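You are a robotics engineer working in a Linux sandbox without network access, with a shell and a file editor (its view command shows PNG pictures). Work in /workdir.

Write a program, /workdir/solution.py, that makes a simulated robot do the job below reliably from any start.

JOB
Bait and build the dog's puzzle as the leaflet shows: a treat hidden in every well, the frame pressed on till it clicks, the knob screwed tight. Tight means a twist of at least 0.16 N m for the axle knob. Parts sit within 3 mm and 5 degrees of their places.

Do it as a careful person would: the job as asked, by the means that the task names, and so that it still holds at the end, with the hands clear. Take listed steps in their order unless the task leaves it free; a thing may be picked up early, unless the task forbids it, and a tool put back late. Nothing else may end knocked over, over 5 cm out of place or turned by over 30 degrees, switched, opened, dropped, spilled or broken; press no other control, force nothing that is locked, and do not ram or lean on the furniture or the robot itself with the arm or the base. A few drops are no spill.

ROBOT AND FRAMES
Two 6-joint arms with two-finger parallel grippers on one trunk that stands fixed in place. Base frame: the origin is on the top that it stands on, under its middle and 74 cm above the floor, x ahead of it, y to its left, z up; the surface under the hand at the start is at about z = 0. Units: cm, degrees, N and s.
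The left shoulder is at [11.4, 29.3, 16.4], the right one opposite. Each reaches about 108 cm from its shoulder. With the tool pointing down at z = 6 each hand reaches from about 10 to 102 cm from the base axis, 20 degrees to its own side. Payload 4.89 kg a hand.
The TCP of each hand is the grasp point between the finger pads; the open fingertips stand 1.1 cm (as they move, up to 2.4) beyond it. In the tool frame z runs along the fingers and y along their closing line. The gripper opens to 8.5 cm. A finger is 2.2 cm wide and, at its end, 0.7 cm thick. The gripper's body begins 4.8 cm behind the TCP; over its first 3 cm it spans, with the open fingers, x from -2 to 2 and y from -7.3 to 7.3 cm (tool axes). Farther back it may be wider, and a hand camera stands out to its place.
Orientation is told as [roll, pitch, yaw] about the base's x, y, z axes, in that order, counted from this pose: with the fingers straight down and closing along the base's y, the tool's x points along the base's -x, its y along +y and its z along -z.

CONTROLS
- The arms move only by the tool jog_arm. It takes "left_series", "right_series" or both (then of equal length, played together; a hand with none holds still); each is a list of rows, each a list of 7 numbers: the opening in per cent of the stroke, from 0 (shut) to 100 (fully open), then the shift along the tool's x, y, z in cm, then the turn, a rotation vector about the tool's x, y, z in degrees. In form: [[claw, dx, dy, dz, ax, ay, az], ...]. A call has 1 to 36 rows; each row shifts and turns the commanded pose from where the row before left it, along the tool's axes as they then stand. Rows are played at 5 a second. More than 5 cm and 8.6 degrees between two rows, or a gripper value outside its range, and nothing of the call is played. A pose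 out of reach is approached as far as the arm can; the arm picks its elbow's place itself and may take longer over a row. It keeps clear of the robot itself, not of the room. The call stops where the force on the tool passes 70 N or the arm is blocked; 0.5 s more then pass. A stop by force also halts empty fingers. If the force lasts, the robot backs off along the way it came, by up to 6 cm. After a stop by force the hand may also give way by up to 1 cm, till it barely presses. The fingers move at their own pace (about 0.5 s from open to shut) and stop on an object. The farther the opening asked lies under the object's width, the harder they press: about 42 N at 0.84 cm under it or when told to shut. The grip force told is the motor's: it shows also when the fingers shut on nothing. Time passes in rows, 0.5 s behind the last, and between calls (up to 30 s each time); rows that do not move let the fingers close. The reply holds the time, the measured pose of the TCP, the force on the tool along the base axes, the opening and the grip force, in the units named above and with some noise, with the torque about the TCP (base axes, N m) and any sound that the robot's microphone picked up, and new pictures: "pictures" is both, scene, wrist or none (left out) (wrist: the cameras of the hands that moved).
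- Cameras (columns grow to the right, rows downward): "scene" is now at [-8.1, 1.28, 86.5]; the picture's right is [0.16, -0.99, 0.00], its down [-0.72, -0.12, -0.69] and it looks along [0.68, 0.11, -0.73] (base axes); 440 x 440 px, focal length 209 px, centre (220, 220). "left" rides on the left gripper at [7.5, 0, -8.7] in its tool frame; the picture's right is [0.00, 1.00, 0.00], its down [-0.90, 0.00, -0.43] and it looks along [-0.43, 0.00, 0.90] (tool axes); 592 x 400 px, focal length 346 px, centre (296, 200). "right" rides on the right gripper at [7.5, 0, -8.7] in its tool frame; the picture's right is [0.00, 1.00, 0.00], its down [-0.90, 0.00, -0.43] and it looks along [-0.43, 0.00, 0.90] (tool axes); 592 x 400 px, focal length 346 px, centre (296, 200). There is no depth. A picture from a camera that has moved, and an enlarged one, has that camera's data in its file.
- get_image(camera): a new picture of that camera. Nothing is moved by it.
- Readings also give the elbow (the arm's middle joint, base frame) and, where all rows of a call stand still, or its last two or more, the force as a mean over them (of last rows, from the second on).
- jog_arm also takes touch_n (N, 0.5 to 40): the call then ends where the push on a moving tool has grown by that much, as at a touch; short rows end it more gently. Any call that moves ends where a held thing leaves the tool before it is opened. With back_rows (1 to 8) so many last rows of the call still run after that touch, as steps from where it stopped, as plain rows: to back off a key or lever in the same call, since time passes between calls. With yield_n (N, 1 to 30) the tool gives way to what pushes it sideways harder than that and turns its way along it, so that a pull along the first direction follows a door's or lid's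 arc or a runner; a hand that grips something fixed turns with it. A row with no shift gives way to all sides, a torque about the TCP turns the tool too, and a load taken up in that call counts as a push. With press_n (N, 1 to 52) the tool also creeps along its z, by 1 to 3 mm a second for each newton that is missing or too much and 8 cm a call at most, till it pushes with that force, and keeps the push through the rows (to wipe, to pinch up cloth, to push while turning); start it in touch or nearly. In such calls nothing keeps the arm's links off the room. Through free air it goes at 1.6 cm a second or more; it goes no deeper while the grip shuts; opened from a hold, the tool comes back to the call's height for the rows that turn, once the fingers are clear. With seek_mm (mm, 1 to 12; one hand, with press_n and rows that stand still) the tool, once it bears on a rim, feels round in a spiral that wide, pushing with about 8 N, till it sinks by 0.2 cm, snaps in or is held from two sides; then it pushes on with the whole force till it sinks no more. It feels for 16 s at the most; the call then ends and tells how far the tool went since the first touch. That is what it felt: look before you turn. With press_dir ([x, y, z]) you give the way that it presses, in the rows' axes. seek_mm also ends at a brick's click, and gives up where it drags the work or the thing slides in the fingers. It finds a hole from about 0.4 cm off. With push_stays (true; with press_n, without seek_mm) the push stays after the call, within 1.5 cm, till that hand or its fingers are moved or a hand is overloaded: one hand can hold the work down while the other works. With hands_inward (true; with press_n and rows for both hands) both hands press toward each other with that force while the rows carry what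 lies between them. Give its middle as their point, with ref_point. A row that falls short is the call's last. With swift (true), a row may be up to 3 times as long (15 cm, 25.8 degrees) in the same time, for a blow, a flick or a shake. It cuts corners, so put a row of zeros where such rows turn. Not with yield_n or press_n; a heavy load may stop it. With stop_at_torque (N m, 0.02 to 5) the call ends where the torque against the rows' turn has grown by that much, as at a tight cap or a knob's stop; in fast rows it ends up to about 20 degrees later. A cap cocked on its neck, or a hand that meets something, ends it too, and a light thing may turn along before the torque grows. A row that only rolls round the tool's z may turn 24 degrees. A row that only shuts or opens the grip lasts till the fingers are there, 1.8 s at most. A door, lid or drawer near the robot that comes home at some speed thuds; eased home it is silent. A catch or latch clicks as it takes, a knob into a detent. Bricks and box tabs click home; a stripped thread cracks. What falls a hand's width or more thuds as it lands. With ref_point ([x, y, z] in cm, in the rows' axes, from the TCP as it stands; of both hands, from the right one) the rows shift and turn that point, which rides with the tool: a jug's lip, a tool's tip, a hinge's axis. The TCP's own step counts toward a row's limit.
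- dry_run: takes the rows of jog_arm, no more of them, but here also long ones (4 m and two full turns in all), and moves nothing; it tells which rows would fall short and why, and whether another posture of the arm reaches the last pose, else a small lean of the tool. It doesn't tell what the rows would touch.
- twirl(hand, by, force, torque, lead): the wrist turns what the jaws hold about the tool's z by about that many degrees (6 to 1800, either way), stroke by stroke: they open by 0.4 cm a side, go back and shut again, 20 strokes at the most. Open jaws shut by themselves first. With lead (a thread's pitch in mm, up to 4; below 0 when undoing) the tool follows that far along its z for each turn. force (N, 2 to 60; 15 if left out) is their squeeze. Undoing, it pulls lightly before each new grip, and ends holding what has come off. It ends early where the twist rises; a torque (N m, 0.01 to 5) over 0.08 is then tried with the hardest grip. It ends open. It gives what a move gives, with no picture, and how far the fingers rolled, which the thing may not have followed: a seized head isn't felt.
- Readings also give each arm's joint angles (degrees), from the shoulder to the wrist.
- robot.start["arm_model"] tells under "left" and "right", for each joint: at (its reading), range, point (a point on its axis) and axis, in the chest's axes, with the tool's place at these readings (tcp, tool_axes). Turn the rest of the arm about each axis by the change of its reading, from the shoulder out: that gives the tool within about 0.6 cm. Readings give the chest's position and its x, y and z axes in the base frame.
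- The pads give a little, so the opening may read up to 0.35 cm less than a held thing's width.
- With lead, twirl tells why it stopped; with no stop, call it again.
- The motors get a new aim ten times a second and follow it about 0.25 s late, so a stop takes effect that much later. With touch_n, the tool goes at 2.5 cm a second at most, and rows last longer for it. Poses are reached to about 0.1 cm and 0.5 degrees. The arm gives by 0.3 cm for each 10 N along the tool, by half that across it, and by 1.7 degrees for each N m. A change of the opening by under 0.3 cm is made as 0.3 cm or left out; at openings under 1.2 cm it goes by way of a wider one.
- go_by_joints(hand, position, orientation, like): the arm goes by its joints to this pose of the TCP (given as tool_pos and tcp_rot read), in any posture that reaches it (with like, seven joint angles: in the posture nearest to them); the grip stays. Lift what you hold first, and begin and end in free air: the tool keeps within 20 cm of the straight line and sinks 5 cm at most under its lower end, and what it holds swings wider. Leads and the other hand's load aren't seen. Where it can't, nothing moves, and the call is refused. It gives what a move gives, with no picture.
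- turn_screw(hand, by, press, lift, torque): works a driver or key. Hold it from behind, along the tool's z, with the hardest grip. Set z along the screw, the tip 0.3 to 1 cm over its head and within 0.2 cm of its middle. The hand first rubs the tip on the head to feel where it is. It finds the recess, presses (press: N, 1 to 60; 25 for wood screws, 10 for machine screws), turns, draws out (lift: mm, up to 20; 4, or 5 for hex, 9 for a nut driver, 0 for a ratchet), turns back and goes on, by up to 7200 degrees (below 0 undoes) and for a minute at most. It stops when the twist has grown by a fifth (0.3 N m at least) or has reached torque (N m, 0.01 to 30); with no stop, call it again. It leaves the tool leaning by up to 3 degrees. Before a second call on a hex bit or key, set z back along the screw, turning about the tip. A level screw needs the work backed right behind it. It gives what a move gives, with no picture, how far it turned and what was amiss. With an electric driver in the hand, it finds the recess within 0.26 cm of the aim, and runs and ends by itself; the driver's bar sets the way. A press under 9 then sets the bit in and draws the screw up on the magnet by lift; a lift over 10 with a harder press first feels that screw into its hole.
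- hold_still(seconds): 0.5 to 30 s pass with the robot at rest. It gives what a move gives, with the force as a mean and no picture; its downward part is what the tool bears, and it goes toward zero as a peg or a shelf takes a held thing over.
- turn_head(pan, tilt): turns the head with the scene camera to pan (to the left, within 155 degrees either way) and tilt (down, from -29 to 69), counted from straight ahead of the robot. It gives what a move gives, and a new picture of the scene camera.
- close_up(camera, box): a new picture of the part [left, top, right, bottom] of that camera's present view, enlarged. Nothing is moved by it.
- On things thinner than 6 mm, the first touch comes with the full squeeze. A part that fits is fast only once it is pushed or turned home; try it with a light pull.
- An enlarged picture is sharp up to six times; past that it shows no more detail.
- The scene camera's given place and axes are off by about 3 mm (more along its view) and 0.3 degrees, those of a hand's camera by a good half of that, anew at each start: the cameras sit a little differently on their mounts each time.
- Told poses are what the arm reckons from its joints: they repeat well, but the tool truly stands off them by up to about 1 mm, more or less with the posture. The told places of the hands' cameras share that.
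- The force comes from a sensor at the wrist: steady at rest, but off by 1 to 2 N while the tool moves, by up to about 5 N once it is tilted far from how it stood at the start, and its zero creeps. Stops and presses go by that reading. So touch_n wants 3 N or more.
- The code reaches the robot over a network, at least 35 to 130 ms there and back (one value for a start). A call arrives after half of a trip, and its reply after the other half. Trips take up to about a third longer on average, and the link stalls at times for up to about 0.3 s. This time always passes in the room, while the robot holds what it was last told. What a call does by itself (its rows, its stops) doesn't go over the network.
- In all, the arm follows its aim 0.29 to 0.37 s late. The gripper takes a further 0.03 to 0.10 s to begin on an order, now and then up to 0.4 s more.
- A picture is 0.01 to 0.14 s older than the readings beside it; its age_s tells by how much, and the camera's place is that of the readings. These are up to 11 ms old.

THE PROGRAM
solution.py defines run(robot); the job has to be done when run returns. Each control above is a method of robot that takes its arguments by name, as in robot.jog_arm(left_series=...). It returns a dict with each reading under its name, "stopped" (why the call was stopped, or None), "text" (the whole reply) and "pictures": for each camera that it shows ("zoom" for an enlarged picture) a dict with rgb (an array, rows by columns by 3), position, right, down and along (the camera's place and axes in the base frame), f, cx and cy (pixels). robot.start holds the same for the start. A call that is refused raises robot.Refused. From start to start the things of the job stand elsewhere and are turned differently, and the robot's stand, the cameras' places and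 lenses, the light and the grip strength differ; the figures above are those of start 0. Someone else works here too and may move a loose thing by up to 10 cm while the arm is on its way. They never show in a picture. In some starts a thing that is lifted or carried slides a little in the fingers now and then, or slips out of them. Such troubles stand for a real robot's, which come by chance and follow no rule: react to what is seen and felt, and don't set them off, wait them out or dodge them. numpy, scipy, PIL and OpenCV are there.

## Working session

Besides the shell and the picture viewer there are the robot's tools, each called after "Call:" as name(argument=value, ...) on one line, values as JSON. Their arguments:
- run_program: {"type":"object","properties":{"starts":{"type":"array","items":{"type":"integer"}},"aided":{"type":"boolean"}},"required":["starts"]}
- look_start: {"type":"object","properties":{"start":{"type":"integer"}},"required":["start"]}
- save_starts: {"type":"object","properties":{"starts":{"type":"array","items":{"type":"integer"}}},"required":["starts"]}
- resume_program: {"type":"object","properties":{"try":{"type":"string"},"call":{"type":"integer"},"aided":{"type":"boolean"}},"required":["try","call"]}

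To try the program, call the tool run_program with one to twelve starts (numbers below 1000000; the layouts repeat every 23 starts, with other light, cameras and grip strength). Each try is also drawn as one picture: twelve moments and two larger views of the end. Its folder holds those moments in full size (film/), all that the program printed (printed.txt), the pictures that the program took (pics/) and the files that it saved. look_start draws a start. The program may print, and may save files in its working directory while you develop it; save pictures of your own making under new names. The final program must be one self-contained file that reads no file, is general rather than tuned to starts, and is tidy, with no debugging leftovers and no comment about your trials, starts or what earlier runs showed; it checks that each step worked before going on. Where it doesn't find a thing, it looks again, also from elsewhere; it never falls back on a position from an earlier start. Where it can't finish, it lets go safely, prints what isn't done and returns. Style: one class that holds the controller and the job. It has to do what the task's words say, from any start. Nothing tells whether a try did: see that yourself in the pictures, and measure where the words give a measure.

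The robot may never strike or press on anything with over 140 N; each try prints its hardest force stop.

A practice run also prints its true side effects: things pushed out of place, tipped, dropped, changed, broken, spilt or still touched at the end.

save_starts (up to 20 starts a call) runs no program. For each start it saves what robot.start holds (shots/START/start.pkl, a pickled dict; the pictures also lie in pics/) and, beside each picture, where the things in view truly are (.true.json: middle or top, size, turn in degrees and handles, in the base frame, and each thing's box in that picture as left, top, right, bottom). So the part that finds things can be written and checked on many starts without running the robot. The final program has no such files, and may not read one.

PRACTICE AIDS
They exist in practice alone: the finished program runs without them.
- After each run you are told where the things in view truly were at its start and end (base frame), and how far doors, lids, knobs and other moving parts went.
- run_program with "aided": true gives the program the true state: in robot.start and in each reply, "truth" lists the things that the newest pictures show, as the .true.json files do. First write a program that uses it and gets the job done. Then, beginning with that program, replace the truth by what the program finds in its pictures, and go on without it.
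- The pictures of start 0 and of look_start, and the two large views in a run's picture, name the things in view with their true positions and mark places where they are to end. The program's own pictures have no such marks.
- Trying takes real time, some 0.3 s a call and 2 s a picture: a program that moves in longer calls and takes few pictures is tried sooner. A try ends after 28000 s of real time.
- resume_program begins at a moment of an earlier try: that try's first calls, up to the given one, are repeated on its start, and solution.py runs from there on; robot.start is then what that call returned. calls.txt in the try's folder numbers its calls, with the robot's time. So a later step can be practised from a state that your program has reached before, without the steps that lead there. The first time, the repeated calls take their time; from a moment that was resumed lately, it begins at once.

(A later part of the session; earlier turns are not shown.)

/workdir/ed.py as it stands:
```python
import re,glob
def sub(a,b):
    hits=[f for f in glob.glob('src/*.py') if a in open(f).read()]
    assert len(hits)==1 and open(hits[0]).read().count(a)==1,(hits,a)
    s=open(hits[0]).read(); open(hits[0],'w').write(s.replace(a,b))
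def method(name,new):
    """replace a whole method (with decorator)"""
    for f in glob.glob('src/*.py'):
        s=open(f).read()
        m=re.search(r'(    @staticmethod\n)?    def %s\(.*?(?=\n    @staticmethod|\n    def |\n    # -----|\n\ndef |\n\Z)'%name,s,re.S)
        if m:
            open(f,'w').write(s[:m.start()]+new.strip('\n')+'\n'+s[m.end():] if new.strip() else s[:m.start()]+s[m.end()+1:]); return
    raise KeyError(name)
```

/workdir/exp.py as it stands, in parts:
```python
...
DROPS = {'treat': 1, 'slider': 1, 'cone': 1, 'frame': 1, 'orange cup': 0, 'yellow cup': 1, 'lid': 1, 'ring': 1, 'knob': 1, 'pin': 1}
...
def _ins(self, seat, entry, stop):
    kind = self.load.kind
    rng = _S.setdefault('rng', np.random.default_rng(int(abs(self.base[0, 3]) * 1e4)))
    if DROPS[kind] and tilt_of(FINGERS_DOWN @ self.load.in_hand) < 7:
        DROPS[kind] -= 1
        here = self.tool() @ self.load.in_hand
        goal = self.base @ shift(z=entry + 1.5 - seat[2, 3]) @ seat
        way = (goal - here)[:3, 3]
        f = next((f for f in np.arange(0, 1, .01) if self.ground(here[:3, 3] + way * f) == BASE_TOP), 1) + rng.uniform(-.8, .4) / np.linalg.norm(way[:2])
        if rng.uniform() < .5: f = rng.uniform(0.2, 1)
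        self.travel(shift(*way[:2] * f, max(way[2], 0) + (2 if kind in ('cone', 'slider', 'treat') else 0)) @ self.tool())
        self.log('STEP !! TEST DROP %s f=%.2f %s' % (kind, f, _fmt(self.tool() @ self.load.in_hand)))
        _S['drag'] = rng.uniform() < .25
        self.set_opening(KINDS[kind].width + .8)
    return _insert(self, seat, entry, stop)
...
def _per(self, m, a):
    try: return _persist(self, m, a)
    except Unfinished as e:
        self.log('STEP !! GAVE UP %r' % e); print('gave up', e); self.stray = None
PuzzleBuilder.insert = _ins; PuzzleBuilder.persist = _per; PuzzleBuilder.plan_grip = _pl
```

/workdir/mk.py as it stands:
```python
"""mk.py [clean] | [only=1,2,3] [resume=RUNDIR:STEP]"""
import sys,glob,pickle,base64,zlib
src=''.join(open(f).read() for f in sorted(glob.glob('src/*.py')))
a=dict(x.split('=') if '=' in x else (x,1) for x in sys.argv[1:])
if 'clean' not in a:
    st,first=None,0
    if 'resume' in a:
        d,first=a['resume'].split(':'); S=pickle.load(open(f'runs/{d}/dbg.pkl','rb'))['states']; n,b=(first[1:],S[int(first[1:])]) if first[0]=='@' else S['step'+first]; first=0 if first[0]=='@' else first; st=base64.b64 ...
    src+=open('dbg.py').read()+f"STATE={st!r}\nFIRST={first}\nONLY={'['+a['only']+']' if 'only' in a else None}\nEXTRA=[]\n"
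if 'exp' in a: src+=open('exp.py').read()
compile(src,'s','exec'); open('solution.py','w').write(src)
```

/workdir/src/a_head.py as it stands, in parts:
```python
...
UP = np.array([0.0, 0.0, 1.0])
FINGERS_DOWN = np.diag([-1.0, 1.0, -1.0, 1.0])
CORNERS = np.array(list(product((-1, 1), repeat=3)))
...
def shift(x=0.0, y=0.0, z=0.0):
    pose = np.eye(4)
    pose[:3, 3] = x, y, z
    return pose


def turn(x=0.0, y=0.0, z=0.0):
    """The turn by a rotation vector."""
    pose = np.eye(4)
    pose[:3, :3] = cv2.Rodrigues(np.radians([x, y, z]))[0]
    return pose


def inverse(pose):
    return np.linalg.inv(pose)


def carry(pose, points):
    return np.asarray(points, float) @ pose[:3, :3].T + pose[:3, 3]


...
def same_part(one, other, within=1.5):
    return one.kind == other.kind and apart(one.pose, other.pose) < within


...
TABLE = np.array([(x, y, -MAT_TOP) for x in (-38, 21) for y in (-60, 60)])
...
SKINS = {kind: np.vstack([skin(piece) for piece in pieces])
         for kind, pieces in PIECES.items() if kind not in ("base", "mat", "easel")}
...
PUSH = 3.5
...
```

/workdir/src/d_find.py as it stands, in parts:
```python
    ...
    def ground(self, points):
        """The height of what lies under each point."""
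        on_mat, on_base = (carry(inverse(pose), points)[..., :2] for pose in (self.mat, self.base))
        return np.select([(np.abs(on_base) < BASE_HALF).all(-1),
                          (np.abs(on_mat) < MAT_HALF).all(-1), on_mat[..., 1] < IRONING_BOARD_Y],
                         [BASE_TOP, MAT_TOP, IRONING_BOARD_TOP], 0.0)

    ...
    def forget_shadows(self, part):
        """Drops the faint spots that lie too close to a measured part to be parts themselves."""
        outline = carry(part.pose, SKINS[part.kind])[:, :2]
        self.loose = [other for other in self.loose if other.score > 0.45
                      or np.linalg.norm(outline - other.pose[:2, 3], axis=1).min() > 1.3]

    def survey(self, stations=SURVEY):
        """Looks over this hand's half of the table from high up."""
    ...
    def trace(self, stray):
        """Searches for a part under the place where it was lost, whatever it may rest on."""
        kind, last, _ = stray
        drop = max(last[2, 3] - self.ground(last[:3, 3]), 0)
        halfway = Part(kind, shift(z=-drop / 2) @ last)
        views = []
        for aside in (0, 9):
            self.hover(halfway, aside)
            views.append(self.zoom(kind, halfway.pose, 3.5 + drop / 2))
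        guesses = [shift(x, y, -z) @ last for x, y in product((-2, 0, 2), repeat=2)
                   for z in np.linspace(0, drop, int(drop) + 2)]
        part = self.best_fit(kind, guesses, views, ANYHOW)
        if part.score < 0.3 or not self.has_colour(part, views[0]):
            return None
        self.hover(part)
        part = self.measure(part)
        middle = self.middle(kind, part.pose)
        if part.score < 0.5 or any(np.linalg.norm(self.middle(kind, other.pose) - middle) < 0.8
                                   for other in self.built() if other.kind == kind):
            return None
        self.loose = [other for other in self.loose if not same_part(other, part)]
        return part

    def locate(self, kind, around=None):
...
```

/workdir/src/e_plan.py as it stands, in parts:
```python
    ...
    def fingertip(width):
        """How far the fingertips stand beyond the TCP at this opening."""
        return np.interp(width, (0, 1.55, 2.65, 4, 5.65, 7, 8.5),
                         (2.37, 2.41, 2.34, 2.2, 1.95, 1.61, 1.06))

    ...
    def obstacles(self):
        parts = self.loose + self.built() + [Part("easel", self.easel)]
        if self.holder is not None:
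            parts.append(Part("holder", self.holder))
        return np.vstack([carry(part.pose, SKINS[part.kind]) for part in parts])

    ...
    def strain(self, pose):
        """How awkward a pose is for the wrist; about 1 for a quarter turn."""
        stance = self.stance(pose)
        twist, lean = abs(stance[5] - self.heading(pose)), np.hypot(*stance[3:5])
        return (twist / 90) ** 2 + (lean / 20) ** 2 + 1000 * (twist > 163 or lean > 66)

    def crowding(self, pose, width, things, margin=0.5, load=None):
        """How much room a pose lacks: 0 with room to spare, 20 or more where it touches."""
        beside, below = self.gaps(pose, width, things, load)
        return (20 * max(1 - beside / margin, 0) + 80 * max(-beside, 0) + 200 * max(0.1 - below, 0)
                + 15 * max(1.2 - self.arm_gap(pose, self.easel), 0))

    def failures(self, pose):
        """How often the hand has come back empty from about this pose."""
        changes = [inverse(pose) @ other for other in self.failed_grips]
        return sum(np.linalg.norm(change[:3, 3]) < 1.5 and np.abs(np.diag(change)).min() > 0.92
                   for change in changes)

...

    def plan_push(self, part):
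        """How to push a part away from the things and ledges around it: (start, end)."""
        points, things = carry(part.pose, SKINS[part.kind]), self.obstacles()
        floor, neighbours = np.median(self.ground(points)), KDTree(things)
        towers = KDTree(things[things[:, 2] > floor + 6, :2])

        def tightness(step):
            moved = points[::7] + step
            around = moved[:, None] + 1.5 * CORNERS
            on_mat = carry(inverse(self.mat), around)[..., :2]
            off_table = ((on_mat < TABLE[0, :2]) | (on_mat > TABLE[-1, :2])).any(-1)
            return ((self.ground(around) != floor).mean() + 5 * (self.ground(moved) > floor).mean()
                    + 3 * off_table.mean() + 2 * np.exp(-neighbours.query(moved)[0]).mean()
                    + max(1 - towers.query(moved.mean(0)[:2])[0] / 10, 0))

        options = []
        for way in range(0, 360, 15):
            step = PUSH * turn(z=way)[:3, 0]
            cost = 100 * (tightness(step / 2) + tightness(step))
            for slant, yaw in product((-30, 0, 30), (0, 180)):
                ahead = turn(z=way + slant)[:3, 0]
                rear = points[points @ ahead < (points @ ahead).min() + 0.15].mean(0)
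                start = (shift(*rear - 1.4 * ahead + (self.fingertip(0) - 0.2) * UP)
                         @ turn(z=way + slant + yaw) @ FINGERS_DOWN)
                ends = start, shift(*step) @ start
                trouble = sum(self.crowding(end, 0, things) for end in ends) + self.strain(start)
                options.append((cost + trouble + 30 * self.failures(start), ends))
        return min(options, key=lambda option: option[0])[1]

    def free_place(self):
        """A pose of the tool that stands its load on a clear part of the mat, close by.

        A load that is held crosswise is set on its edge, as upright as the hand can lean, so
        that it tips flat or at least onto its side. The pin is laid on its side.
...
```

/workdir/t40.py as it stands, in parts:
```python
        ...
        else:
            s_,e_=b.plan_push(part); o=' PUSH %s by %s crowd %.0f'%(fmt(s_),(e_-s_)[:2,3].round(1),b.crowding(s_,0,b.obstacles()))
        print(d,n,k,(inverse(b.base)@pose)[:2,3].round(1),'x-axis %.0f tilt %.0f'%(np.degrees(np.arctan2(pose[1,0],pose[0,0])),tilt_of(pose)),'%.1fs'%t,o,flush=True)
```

View /workdir/pics/z1.png

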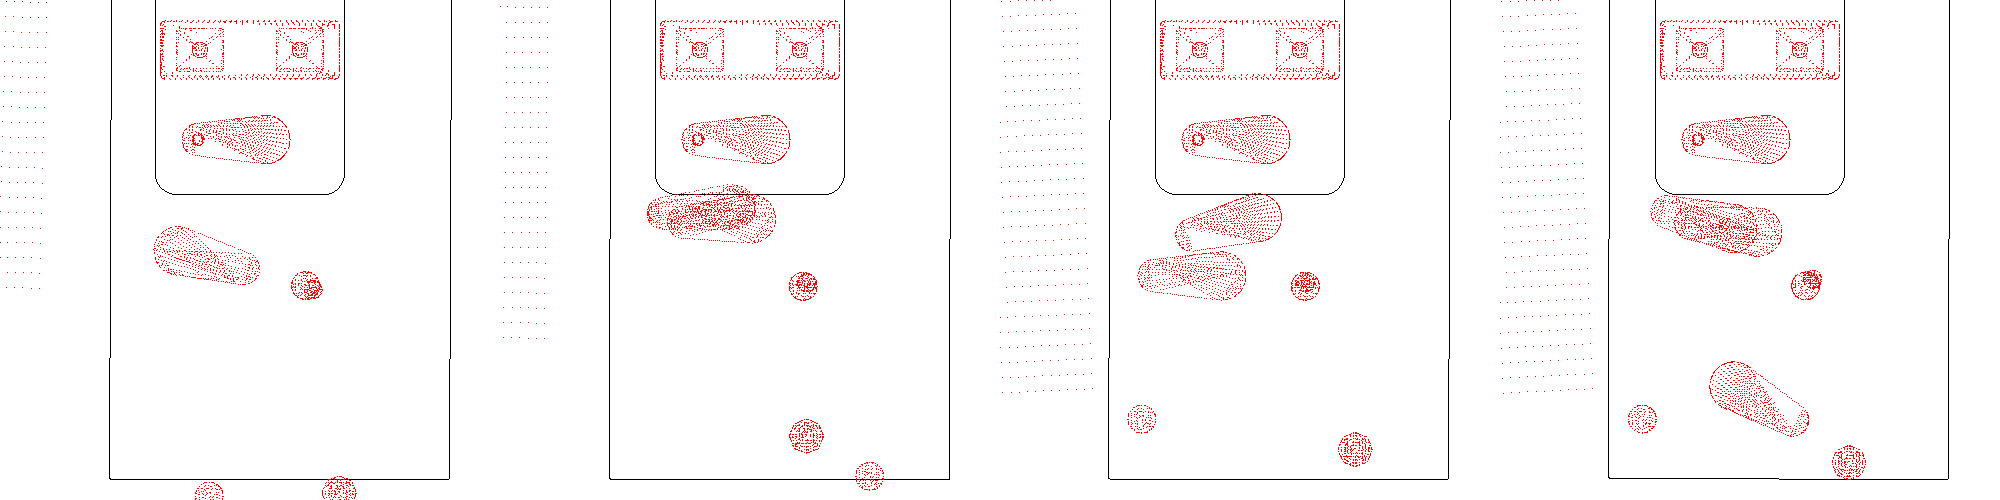

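```bash
cd /workdir && cat > e8.py <<'EOF'
from ed import *
sub('''        self.loose = [other for other in self.loose if not same_part(other, part)]
        return part
''','''        self.loose = [other for other in self.loose
                      if other is not stray and not same_part(other, part)]
        return part
''')
method('plan_push','''
    def plan_push(self, part):
        """How to push a part away from the things and ledges around it: (start, end)."""
        points, things = carry(part.pose, SKINS[part.kind]), self.obstacles()
        floor, neighbours = np.median(self.ground(points)), KDTree(things)
        towers = KDTree(things[things[:, 2] > floor + 6, :2])

        def pushed(rear, step):
            """The part's rear end follows the step; its front end only goes straight on."""
            axis = (points.mean(0) - rear) * [1, 1, 0]
            along, aside = (points[::7] - rear) @ axis, step - (step @ axis) * axis / (axis @ axis)
            return points[::7] + step - np.outer(along / along.max(), aside)

        def tightness(moved):
            around = moved[:, None] + 2 * CORNERS
            on_mat = carry(inverse(self.mat), around)[..., :2]
            off_table = ((on_mat < TABLE[0, :2]) | (on_mat > TABLE[-1, :2])).any(-1)
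            return ((self.ground(around) != floor).mean() + 5 * (self.ground(moved) > floor).mean()
                    + 3 * off_table.mean() + np.exp(-neighbours.query(moved)[0]).mean()
                    + 0.3 * max(1 - towers.query(moved.mean(0)[:2])[0] / 10, 0))

        options = []
        for way, slant, yaw in product(range(0, 360, 15), (-30, 0, 30), (0, 180)):
            step, ahead = PUSH * turn(z=way)[:3, 0], turn(z=way + slant)[:3, 0]
            rear = points[points @ ahead < (points @ ahead).min() + 0.15].mean(0)
            start = (shift(*rear - 1.4 * ahead + (self.fingertip(0) - 0.2) * UP)
                     @ turn(z=way + slant + yaw) @ FINGERS_DOWN)
            ends = start, shift(*step) @ start
            cost = 100 * (tightness(pushed(rear, step / 2)) + tightness(pushed(rear, step)))
            trouble = sum(self.crowding(end, 0, things) for end in ends) + self.strain(start)
            options.append((cost + trouble + 30 * self.failures(start), ends))
        return min(options, key=lambda option: option[0])[1]
''')
EOF
python3 e8.py; python3 mk.py clean; timeout 570 python3 t40.py | grep PUSH
```

```text
300 679 yellow cup [ -2.4 -16.8] x-axis -6 tilt 0 4.2s  PUSH <41.2 -13.6 4.3 y0 t0> by [3.5 0. ] crowd 4
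300 716 yellow cup [  0.9 -16.8] x-axis -7 tilt 0 3.9s  PUSH <44.5 -13.5 4.3 y0 t0> by [3.5 0. ] crowd 2
300 753 yellow cup [  3.5 -17. ] x-axis -4 tilt 0 3.6s  PUSH <47.0 -14.0 4.3 y0 t0> by [3.5 0. ] crowd 0
300 790 yellow cup [  1.2 -17.6] x-axis -18 tilt 0 4.1s  PUSH <44.8 -13.7 4.2 y0 t0> by [3.5 0. ] crowd 4
302 1729 lid [ -3.9 -15.7] x-axis 4 tilt 128 4.8s  PUSH <52.8 -5.5 5.8 y30 t0> by [-1.8 -3. ] crowd 18
302 1766 lid [ -5.1 -16.3] x-axis 6 tilt 143 4.5s  PUSH <48.2 -4.2 6.0 y90 t0> by [ 0.  -3.5] crowd 30
302 1803 lid [ -3.2 -17.1] x-axis 3 tilt 0 4.5s  PUSH <40.6 -8.5 3.7 y-15 t0> by [ 2.5 -2.5] crowd 0
302 1840 lid [ -0.3 -17.1] x-axis 4 tilt 179 4.4s  PUSH <43.5 -8.6 3.7 y-15 t0> by [ 2.5 -2.5] crowd 0
303 640 yellow cup [ -5. -17.] x-axis 6 tilt 144 1.9s  PUSH <43.3 0.8 6.0 y90 t0> by [ 1.8 -3. ] crowd 26
303 668 yellow cup [ -2.2 -17.5] x-axis 6 tilt 149 2.1s  PUSH <49.9 -3.6 5.2 y-0 t0> by [-3.  -1.8] crowd 0
303 696 yellow cup [ -5.1 -17.5] x-axis 6 tilt 149 1.9s  PUSH <47.0 -3.6 5.2 y-0 t0> by [-3.  -1.8] crowd 0
303 724 yellow cup [ -3.2 -17.7] x-axis 15 tilt 179 1.7s  PUSH <48.6 -4.9 4.2 y-15 t0> by [-3.4 -0.9] crowd 2
303 762 yellow cup [ -0.1 -17.9] x-axis 20 tilt 179 1.2s  PUSH <40.7 -3.3 4.0 y120 t0> by [ 3.  -1.8] crowd 0
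303 846 yellow cup [  4.  -19.9] x-axis 54 tilt 179 2.0s  PUSH <46.4 -4.6 4.1 y-30 t0> by [3.5 0. ] crowd 0
303 874 yellow cup [  4.6 -19.8] x-axis 46 tilt 179 1.9s  PUSH <55.6 -3.6 4.1 y15 t0> by [-2.5 -2.5] crowd 0
303 1554 lid [ -4.9 -17.1] x-axis -14 tilt 0 4.4s  PUSH <33.9 -2.5 3.6 y-15 t0> by [ 2.5 -2.5] crowd 0
303 1591 lid [ -2.5 -17.8] x-axis -8 tilt 179 4.4s  PUSH <36.3 -3.5 3.6 y-15 t0> by [ 2.5 -2.5] crowd 0
303 1628 lid [ -1.2 -16.7] x-axis -11 tilt 0 5.6s  PUSH <37.6 -3.9 3.6 y15 t0> by [ 3.4 -0.9] crowd 0
303 1665 lid [  1.6 -16.8] x-axis -12 tilt 0 6.2s  PUSH <40.4 -3.9 3.6 y15 t0> by [ 3.4 -0.9] crowd 0
303 1702 lid [  4.2 -17. ] x-axis -11 tilt 0 5.9s  PUSH <42.8 -3.4 3.7 y-0 t0> by [ 3.  -1.8] crowd 0
```

```bash
cd /workdir && for d in runs/02[257]_*; do grep -H -B2 -A0 "STEP !! Setback('the .* slipped" $d/log.txt | cut -c1-170; grep -H "trace((" $d/log.txt | cut -c1-190; done
```

```text
runs/025_start54/log.txt- 698  798.0  * jog_arm {} pos[37.71, -23.13, 14.59] rot[0.2, 0.3, 15.8] F[1.1, -0.6, -0.7] T[0.08, 0.14, -0.03] w3.04 g0.0 heard: thud / stopped 
runs/025_start54/log.txt- 699  799.5  insert !! the yellow cup has slipped from the fingers
runs/025_start54/log.txt: 699  799.5 STEP !! Setback('the yellow cup has slipped from the fingers')
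runs/025_start54/log.txt: 733  828.1  trace((yellow cup <38.64 -22.83 11.94 y16.0 t0.0> 1.00)) -> (yellow cup <38.23 -23.00 1.01 y15.9 t0.1> 0.83)  cpu18.3
runs/025_start62/log.txt- 515  655.4  * jog_arm {} pos[42.19, 40.67, 10.04] rot[0.2, -0.1, 15.1] F[1.8, 1.0, 0.4] T[-0.13, 0.27, -0.01] w1.15 g0.0 stopped in row 3 (left 
runs/025_start62/log.txt- 516  657.9  insert !! the cone has slipped from the fingers
runs/025_start62/log.txt: 516  657.9 STEP !! Setback('the cone has slipped from the fingers')
runs/025_start62/log.txt: 540  678.9  trace((cone <42.21 40.69 4.77 y-14.8 t0.3> 1.00)) -> None  cpu1.8
runs/025_start62/log.txt: 664  834.8  trace((orange cup <48.37 4.08 3.18 y0.1 t0.1> 1.00)) -> (orange cup <48.37 4.41 3.15 y5.4 t0.0> 0.79)  cpu17.4
runs/025_start68/log.txt- 793  984.2  * jog_arm {} pos[46.62, -6.43, 14.36] rot[-0.3, -0.4, 15.0] F[-0.3, 0.2, -0.1] T[-0.03, -0.07, 0.0] w1.83 g0.0 heard: thud / stopped
runs/025_start68/log.txt- 794  988.4  insert !! the ring has slipped from the fingers
runs/025_start68/log.txt: 794  988.4 STEP !! Setback('the ring has slipped from the fingers')
runs/025_start68/log.txt: 818 1006.9  trace((ring <46.58 -6.33 11.88 y90.0 t0.3> 1.00)) -> None  cpu2.0
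runs/025_start71/log.txt: 718  834.3  trace((yellow cup <48.38 -11.00 5.16 y-0.0 t0.3> 1.00)) -> (yellow cup <48.44 -11.33 5.05 y-5.2 t0.2> 0.75)  cpu18.1
runs/025_start76/log.txt: 631  777.4  trace((orange cup <48.29 -1.03 3.13 y0.1 t0.3> 1.00)) -> (orange cup <48.41 -1.46 3.10 y-6.5 t0.1> 0.66)  cpu18.3
runs/025_start84/log.txt- 402  462.9  * jog_arm {} pos[49.17, 33.91, 9.0] rot[-0.1, -0.2, 65.6] F[-0.3, -0.6, 0.2] T[0.06, -0.04, -0.01] w0.65 g0.0 stopped in row 4 (left
runs/025_start84/log.txt- 403  465.2  insert !! the slider has slipped from the fingers
runs/025_start84/log.txt: 403  465.2 STEP !! Setback('the slider has slipped from the fingers')
--
runs/025_start84/log.txt- 609  710.7  * jog_arm {} pos[42.12, 34.82, 10.01] rot[0.2, -0.3, 13.3] F[0.0, -0.4, 0.6] T[0.03, -0.03, -0.01] w1.18 g0.0 stopped in row 4 (left
runs/025_start84/log.txt- 610  713.0  insert !! the cone has slipped from the fingers
runs/025_start84/log.txt: 610  713.0 STEP !! Setback('the cone has slipped from the fingers')
runs/025_start84/log.txt: 427  485.8  trace((slider <49.13 33.90 5.56 y65.2 t0.2> 1.00)) -> None  cpu2.0
runs/025_start84/log.txt: 634  731.8  trace((cone <42.17 34.79 4.76 y-16.6 t0.3> 1.00)) -> None  cpu1.9
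runs/027_start201/log.txt- 756  970.0  * jog_arm {} pos[42.47, -24.53, 6.41] rot[-0.3, -0.1, -0.1] F[0.2, 0.5, -0.3] T[-0.05, 0.07, -0.01] w3.04 g0.0 stopped in row 4 (ri
runs/027_start201/log.txt- 757  972.4  pick !! the lid has slipped from the fingers
runs/027_start201/log.txt: 757  972.4 STEP !! Setback('the lid has slipped from the fingers')
runs/027_start201/log.txt: 791 1001.0  trace((lid <43.43 -24.50 3.99 y0.0 t0.3> 1.00)) -> (lid <43.29 -24.52 1.02 y0.0 t0.0> 0.84)  cpu16.7
runs/027_start205/log.txt- 821  994.2  * jog_arm {} pos[42.47, -14.49, 14.34] rot[0.1, 0.3, 0.1] F[0.1, -0.3, -0.3] T[0.05, 0.01, -0.01] w3.04 g0.1 stopped in row 2 (righ
runs/027_start205/log.txt- 822  996.5  insert !! the lid has slipped from the fingers
runs/027_start205/log.txt: 822  996.5 STEP !! Setback('the lid has slipped from the fingers')
runs/027_start205/log.txt: 856 1026.3  trace((lid <43.49 -14.46 11.92 y-0.0 t0.4> 1.00)) -> (lid <42.31 -14.39 0.97 y-0.6 t0.0> 0.77)  cpu17.8
runs/027_start207/log.txt- 773  947.2  * jog_arm {} pos[44.35, -9.82, 14.39] rot[0.0, 0.0, 77.3] F[-0.5, -0.5, 0.2] T[0.05, -0.08, 0.01] w3.04 g0.0 heard: thud / stopped 
runs/027_start207/log.txt- 774  950.9  insert !! the lid has slipped from the fingers
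runs/027_start207/log.txt: 774  950.9 STEP !! Setback('the lid has slipped from the fingers')
runs/027_start207/log.txt: 808  978.8  trace((lid <44.10 -10.75 11.95 y-102.8 t0.3> 1.00)) -> (lid <43.85 -11.22 1.01 y-117.9 t0.0> 0.86)  cpu18.2
```

```bash
cd /workdir && cp exp.py exp_028.py && python3 - <<'EOF'
s=open('exp.py').read()
import re
s=re.sub(r"DROPS = .*","DROPS = {'treat': 0, 'slider': 0, 'cone': 0, 'frame': 0, 'orange cup': 2, 'yellow cup': 2, 'lid': 2, 'ring': 0, 'knob': 0, 'pin': 0}",s)
s=s.replace("if rng.uniform() < .5: f = rng.uniform(0.2, 1)","if DROPS[kind]: f *= rng.uniform(0.2, .9)")
s=s.replace("rng.uniform(-.8, .4)","rng.uniform(-2.5, .2)").replace("rng.uniform() < .25","False")
s=s.replace("print('gave up', e); self.stray = None","print('gave up', e); raise")
open('exp.py','w').write(s)
EOF
python3 mk.py only=12,14,16 exp
```

```text
(no output)
```

Call:
run_program(starts=[306,307,308,309,310,311], aided=true)

```text
start 306: the program ran to its end; ended at 583 s after 356 calls; force stops 0; side effects: sniff cup is still touched; picture: runs/029_start306/film.png
truly, at the start (base frame, cm): swivel cup middle [43.8, -30.5, 2.0], turned 90.0 degrees; swivel cup middle [43.8, -22.5, 2.0], turned 90.0 degrees; swivel lid middle [43.8, -14.5, 1.5], turned 90.0 degrees; spacer ring middle [55.5, -23.0, 1.4], turned 90.0 degrees; lock pin middle [55.5, -15.5, 5.1], turned 90.0 degrees; puzzle slider middle [49.5, 32.0, 2.4], turned 90.0 degrees; puzzle slider middle [47.5, 44.3, 2.4], turned 1.0 degrees; hiding cone middle [31.8, 35.4, 2.3], turned 54.0 degrees; hiding cone middle [39.1, 35.6, 3.3], turned -168.0 degrees; hiding cone middle [33.6, 44.6, 2.8], turned -68.0 degrees; round dog treat middle [50.2, 52.2, 1.1], turned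 176.0 degrees; round dog treat middle [51.5, 38.2, 1.6], turned -78.0 degrees; round dog treat middle [57.2, 40.0, 1.6], turned 90.0 degrees; round dog treat middle [68.8, 48.8, 1.6], turned 4.0 degrees; round dog treat middle [57.4, 28.9, 1.6], turned 150.0 degrees; round dog treat middle [45.9, 38.4, 1.6], turned 50.0 degrees
truly, at the end (base frame, cm): swivel cup middle [59.0, -9.1, 6.1], turned -14.0 degrees; swivel cup middle [43.8, -22.5, 2.0], turned 90.0 degrees; swivel lid middle [43.8, -14.5, 1.5], turned 90.0 degrees; spacer ring middle [55.5, -23.0, 1.4], turned 90.0 degrees; lock pin middle [55.6, -15.6, 5.1], turned 90.0 degrees; puzzle slider middle [49.5, 32.0, 2.4], turned 90.0 degrees; puzzle slider middle [47.5, 44.3, 2.4], turned 1.0 degrees; hiding cone middle [31.8, 35.4, 2.3], turned 54.0 degrees; hiding cone middle [39.1, 35.6, 3.3], turned -168.0 degrees; hiding cone middle [33.6, 44.6, 2.8], turned -68.0 degrees; round dog treat middle [50.2, 52.2, 1.1], turned 176.0 degrees; round dog treat middle [51.5, 38.2, 1.6], turned -78.0 degrees; round dog treat middle [57.2, 40.0, 1.6], turned 90.0 degrees; round dog treat middle [68.8, 48.8, 1.6], turned 4.0 degrees; round dog treat middle [57.4, 28.9, 1.6], turned 150.0 degrees; round dog treat middle [45.9, 38.4, 1.6], turned 50.0 degrees
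gave up there is no room on the mat for the orange cup
Stopped: there is no room on the mat for the orange cup. Not done: the orange cup; the yellow cup; the lid.
gave up there is no room on the mat for the orange cup
Stopped: there is no room on the mat for the orange cup. Not done: tidying up.

start 307: the program ran to its end; ended at 356 s after 208 calls; force stops 0; side effects: sniff cup is still touched; picture: runs/029_start307/film.png
truly, at the start (base frame, cm): swivel cup middle [39.7, -35.9, 1.9], turned 156.0 degrees; swivel cup middle [38.9, -22.9, 2.0], turned 106.0 degrees; swivel lid middle [43.8, -14.5, 1.5], turned 90.0 degrees; spacer ring middle [48.1, -25.3, 1.4], turned 4.0 degrees; lock pin middle [55.5, -15.5, 5.1], turned 90.0 degrees; puzzle slider middle [43.1, 49.4, 2.4], turned -173.0 degrees; puzzle slider middle [50.8, 41.7, 2.4], turned 2.0 degrees; hiding cone middle [40.4, 31.2, 3.3], turned -176.0 degrees; hiding cone middle [33.9, 41.5, 2.8], turned 4.0 degrees; hiding cone middle [55.0, 49.1, 3.3], turned 179.0 degrees; round dog treat middle [67.2, 27.7, 1.6], turned 6.0 degrees; round dog treat middle [51.8, 33.1, 1.6], turned 70.0 degrees; round dog treat middle [34.2, 49.1, 0.6], turned -172.0 degrees; round dog treat middle [41.3, 39.6, 1.6], turned -2.0 degrees; round dog treat middle [53.0, 27.8, 1.6], turned 85.0 degrees; round dog treat middle [63.8, 34.3, 1.6], turned 90.0 degrees
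truly, at the end (base frame, cm): swivel cup middle [58.6, -19.9, 6.0], turned -116.0 degrees; swivel cup middle [38.9, -22.9, 2.0], turned 106.0 degrees; swivel lid middle [43.8, -14.5, 1.5], turned 90.0 degrees; spacer ring middle [48.1, -25.3, 1.4], turned 4.0 degrees; lock pin middle [55.5, -15.5, 5.1], turned 90.0 degrees; puzzle slider middle [43.1, 49.4, 2.4], turned -173.0 degrees; puzzle slider middle [50.8, 41.7, 2.4], turned 2.0 degrees; hiding cone middle [40.4, 31.2, 3.3], turned -176.0 degrees; hiding cone middle [33.9, 41.5, 2.8], turned 4.0 degrees; hiding cone middle [55.0, 49.1, 3.3], turned 179.0 degrees; round dog treat middle [67.2, 27.7, 1.6], turned 6.0 degrees; round dog treat middle [51.8, 33.1, 1.6], turned 70.0 degrees; round dog treat middle [34.2, 49.1, 0.6], turned -172.0 degrees; round dog treat middle [41.3, 39.6, 1.6], turned -2.0 degrees; round dog treat middle [53.0, 27.8, 1.6], turned 85.0 degrees; round dog treat middle [63.8, 34.3, 1.6], turned 90.0 degrees
gave up there is no room on the mat for the orange cup
Stopped: there is no room on the mat for the orange cup. Not done: the orange cup; the yellow cup; the lid.
gave up there is no room on the mat for the orange cup
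Stopped: there is no room on the mat for the orange cup. Not done: tidying up.

start 308: the program ran to its end; ended at 1081 s after 784 calls; force stops 0; side effects: none; picture: runs/029_start308/film.png
truly, at the start (base frame, cm): swivel cup middle [46.8, -34.0, 2.0], turned 133.0 degrees; swivel cup middle [45.7, -22.2, 2.0], turned 75.0 degrees; swivel lid middle [43.8, -14.5, 1.5], turned 90.0 degrees; lock pin middle [55.5, -15.5, 5.1], turned 90.0 degrees; puzzle slider middle [51.1, 31.8, 2.4], turned -80.0 degrees; puzzle slider middle [49.5, 41.5, 2.4], turned 90.0 degrees; hiding cone middle [41.6, 30.2, 3.3], turned 98.0 degrees; hiding cone middle [36.1, 39.4, 3.3], turned 169.0 degrees; hiding cone middle [36.5, 47.0, 3.3], turned 92.0 degrees; round dog treat middle [48.8, 26.6, 1.6], turned -87.0 degrees; round dog treat middle [57.5, 34.0, 1.6], turned 90.0 degrees; round dog treat middle [56.4, 48.5, 1.6], turned 95.0 degrees; round dog treat middle [47.6, 47.8, 1.6], turned 24.0 degrees; round dog treat middle [66.1, 50.7, 1.6], turned 146.0 degrees; round dog treat middle [63.8, 34.3, 1.6], turned 90.0 degrees; round dog treat middle [64.4, 40.3, 1.6], turned 90.0 degrees
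truly, at the end (base frame, cm): swivel cup middle [48.6, -1.0, 4.2], turned 90.0 degrees; swivel cup middle [48.6, -1.0, 6.2], turned 90.0 degrees; swivel lid middle [48.6, -1.0, 7.7], turned 90.0 degrees; spacer ring middle [32.2, -23.7, 0.4], turned -141.0 degrees; lock pin middle [55.5, -15.5, 5.1], turned 90.0 degrees; puzzle slider middle [51.1, 31.8, 2.4], turned -80.0 degrees; puzzle slider middle [49.5, 41.5, 2.4], turned 90.0 degrees; hiding cone middle [41.6, 30.2, 3.3], turned 98.0 degrees; hiding cone middle [36.1, 39.4, 3.3], turned 169.0 degrees; hiding cone middle [36.5, 47.0, 3.3], turned 92.0 degrees; round dog treat middle [48.8, 26.6, 1.6], turned -87.0 degrees; round dog treat middle [57.5, 34.0, 1.6], turned 90.0 degrees; round dog treat middle [56.4, 48.5, 1.6], turned 95.0 degrees; round dog treat middle [47.6, 47.8, 1.6], turned 24.0 degrees; round dog treat middle [66.1, 50.7, 1.6], turned 146.0 degrees; round dog treat middle [63.8, 34.3, 1.6], turned 90.0 degrees

start 309: the program ran to its end; ended at 459 s after 279 calls; force stops 0; side effects: sniff cup is still touched; picture: runs/029_start309/film.png
truly, at the start (base frame, cm): swivel cup middle [46.5, -35.7, 1.9], turned 120.0 degrees; swivel cup middle [43.8, -22.5, 2.0], turned 90.0 degrees; swivel lid middle [43.8, -14.5, 1.5], turned 90.0 degrees; lock pin middle [55.5, -15.5, 5.1], turned 90.0 degrees; puzzle slider middle [49.5, 32.0, 2.4], turned 90.0 degrees; puzzle slider middle [48.0, 40.3, 2.4], turned 118.0 degrees; hiding cone middle [36.9, 27.8, 3.3], turned -77.0 degrees; hiding cone middle [33.5, 47.8, 2.7], turned 8.0 degrees; hiding cone middle [41.4, 48.8, 3.3], turned -64.0 degrees; round dog treat middle [57.8, 28.0, 1.6], turned 90.0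 degrees; round dog treat middle [49.3, 47.5, 1.6], turned -5.0 degrees; round dog treat middle [41.4, 34.3, 1.6], turned 103.0 degrees; round dog treat middle [56.6, 47.8, 1.6], turned -166.0 degrees; round dog treat middle [69.3, 7.4, 1.6], turned 24.0 degrees; round dog treat middle [39.9, 40.1, 1.6], turned 6.0 degrees; round dog treat middle [64.4, 40.3, 1.6], turned 90.0 degrees
truly, at the end (base frame, cm): swivel cup middle [48.6, -1.0, 13.0], turned 90.0 degrees; swivel cup middle [43.8, -22.5, 2.0], turned 90.0 degrees; swivel lid middle [43.8, -14.5, 1.5], turned 90.0 degrees; lock pin middle [55.5, -15.5, 5.1], turned 90.0 degrees; puzzle slider middle [49.5, 32.0, 2.4], turned 90.0 degrees; puzzle slider middle [48.0, 40.3, 2.4], turned 118.0 degrees; hiding cone middle [36.9, 27.8, 3.3], turned -77.0 degrees; hiding cone middle [33.5, 47.8, 2.7], turned 8.0 degrees; hiding cone middle [41.4, 48.8, 3.3], turned -64.0 degrees; round dog treat middle [57.8, 28.0, 1.6], turned 90.0 degrees; round dog treat middle [49.3, 47.5, 1.6], turned -5.0 degrees; round dog treat middle [41.4, 34.3, 1.6], turned 103.0 degrees; round dog treat middle [56.6, 47.8, 1.6], turned -166.0 degrees; round dog treat middle [69.3, 7.4, 1.6], turned 24.0 degrees; round dog treat middle [39.9, 40.1, 1.6], turned 6.0 degrees; round dog treat middle [64.4, 40.3, 1.6], turned 90.0 degrees
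gave up there is no room on the mat for the orange cup
Stopped: there is no room on the mat for the orange cup. Not done: the orange cup; the yellow cup; the lid.
gave up there is no room on the mat for the orange cup
Stopped: there is no room on the mat for the orange cup. Not done: tidying up.

start 310: the program ran to its end; ended at 1064 s after 711 calls; force stops 0; side effects: none; picture: runs/029_start310/film.png
truly, at the start (base frame, cm): swivel cup middle [43.6, -31.8, 1.7], turned -35.0 degrees; swivel cup middle [43.8, -17.5, 2.0], turned 90.0 degrees; swivel lid middle [43.8, -9.5, 1.5], turned 90.0 degrees; spacer ring middle [55.5, -18.0, 1.4], turned 90.0 degrees; lock pin middle [55.5, -10.5, 5.1], turned 90.0 degrees; puzzle slider middle [49.5, 37.0, 2.4], turned 90.0 degrees; puzzle slider middle [50.4, 44.6, 2.4], turned -45.0 degrees; hiding cone middle [38.4, 34.7, 3.3], turned 46.0 degrees; hiding cone middle [34.8, 44.0, 3.0], turned -13.0 degrees; hiding cone middle [41.1, 54.0, 3.3], turned 169.0 degrees; round dog treat middle [57.8, 33.0, 1.6], turned 90.0 degrees; round dog treat middle [57.5, 39.0, 1.6], turned 90.0 degrees; round dog treat middle [57.2, 45.0, 1.6], turned 90.0 degrees; round dog treat middle [48.8, 53.1, 1.6], turned 29.0 degrees; round dog treat middle [66.0, 57.2, 1.1], turned -125.0 degrees; round dog treat middle [59.0, 53.5, 1.6], turned 7.0 degrees
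truly, at the end (base frame, cm): swivel cup middle [48.6, 4.0, 4.2], turned 89.0 degrees; swivel cup middle [48.6, 3.9, 6.2], turned 90.0 degrees; swivel lid middle [48.6, 3.9, 7.7], turned 90.0 degrees; spacer ring middle [55.5, -18.0, 1.4], turned 90.0 degrees; lock pin middle [55.5, -10.5, 5.1], turned 90.0 degrees; puzzle slider middle [49.5, 37.0, 2.4], turned 90.0 degrees; puzzle slider middle [50.4, 44.6, 2.4], turned -45.0 degrees; hiding cone middle [38.4, 34.7, 3.3], turned 46.0 degrees; hiding cone middle [34.8, 44.0, 3.0], turned -14.0 degrees; hiding cone middle [41.1, 54.0, 3.3], turned 169.0 degrees; round dog treat middle [57.8, 33.0, 1.6], turned 90.0 degrees; round dog treat middle [57.5, 39.0, 1.6], turned 90.0 degrees; round dog treat middle [57.2, 45.0, 1.6], turned 90.0 degrees; round dog treat middle [48.8, 53.1, 1.6], turned 29.0 degrees; round dog treat middle [66.0, 57.3, 1.0], turned -126.0 degrees; round dog treat middle [59.0, 53.5, 1.6], turned 7.0 degrees

start 311: the program ran to its end; ended at 1543 s after 973 calls; force stops 0; side effects: none; picture: runs/029_start311/film.png
truly, at the start (base frame, cm): swivel cup middle [42.6, -36.6, 1.7], turned -49.0 degrees; swivel cup middle [43.8, -22.5, 2.0], turned 90.0 degrees; swivel lid middle [43.4, -14.6, 1.5], turned -87.0 degrees; lock pin middle [55.5, -15.5, 5.1], turned 90.0 degrees; puzzle slider middle [48.7, 48.2, 2.4], turned 175.0 degrees; puzzle slider middle [38.7, 36.3, 2.4], turned -70.0 degrees; hiding cone middle [42.8, 28.2, 3.3], turned -52.0 degrees; hiding cone middle [33.8, 43.2, 2.8], turned -105.0 degrees; hiding cone middle [41.0, 45.4, 3.3], turned 90.0 degrees; round dog treat middle [50.6, 26.7, 1.6], turned -98.0 degrees; round dog treat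 middle [57.5, 34.0, 1.6], turned 90.0 degrees; round dog treat middle [50.4, 32.4, 1.6], turned -19.0 degrees; round dog treat middle [55.2, 48.5, 1.6], turned -17.0 degrees; round dog treat middle [63.0, 7.5, 1.6], turned 2.0 degrees; round dog treat middle [69.3, 48.1, 1.6], turned -148.0 degrees; round dog treat middle [64.4, 40.3, 1.6], turned 90.0 degrees
truly, at the end (base frame, cm): swivel cup middle [48.5, -1.0, 4.2], turned 90.0 degrees; swivel cup middle [48.5, -1.0, 6.2], turned 90.0 degrees; swivel lid middle [48.6, -1.0, 7.7], turned -90.0 degrees; spacer ring middle [44.6, -29.3, 1.4], turned 148.0 degrees; lock pin middle [55.5, -15.8, 5.1], turned 89.0 degrees; puzzle slider middle [48.7, 48.2, 2.4], turned 175.0 degrees; puzzle slider middle [38.7, 36.3, 2.4], turned -70.0 degrees; hiding cone middle [42.8, 28.2, 3.3], turned -52.0 degrees; hiding cone middle [33.8, 43.2, 2.8], turned -105.0 degrees; hiding cone middle [41.0, 45.4, 3.3], turned 90.0 degrees; round dog treat middle [50.6, 26.7, 1.6], turned -98.0 degrees; round dog treat middle [57.5, 34.0, 1.6], turned 90.0 degrees; round dog treat middle [50.4, 32.4, 1.6], turned -19.0 degrees; round dog treat middle [55.2, 48.5, 1.6], turned -17.0 degrees; round dog treat middle [63.0, 7.5, 1.6], turned 2.0 degrees; round dog treat middle [69.3, 48.1, 1.6], turned -148.0 degrees
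```

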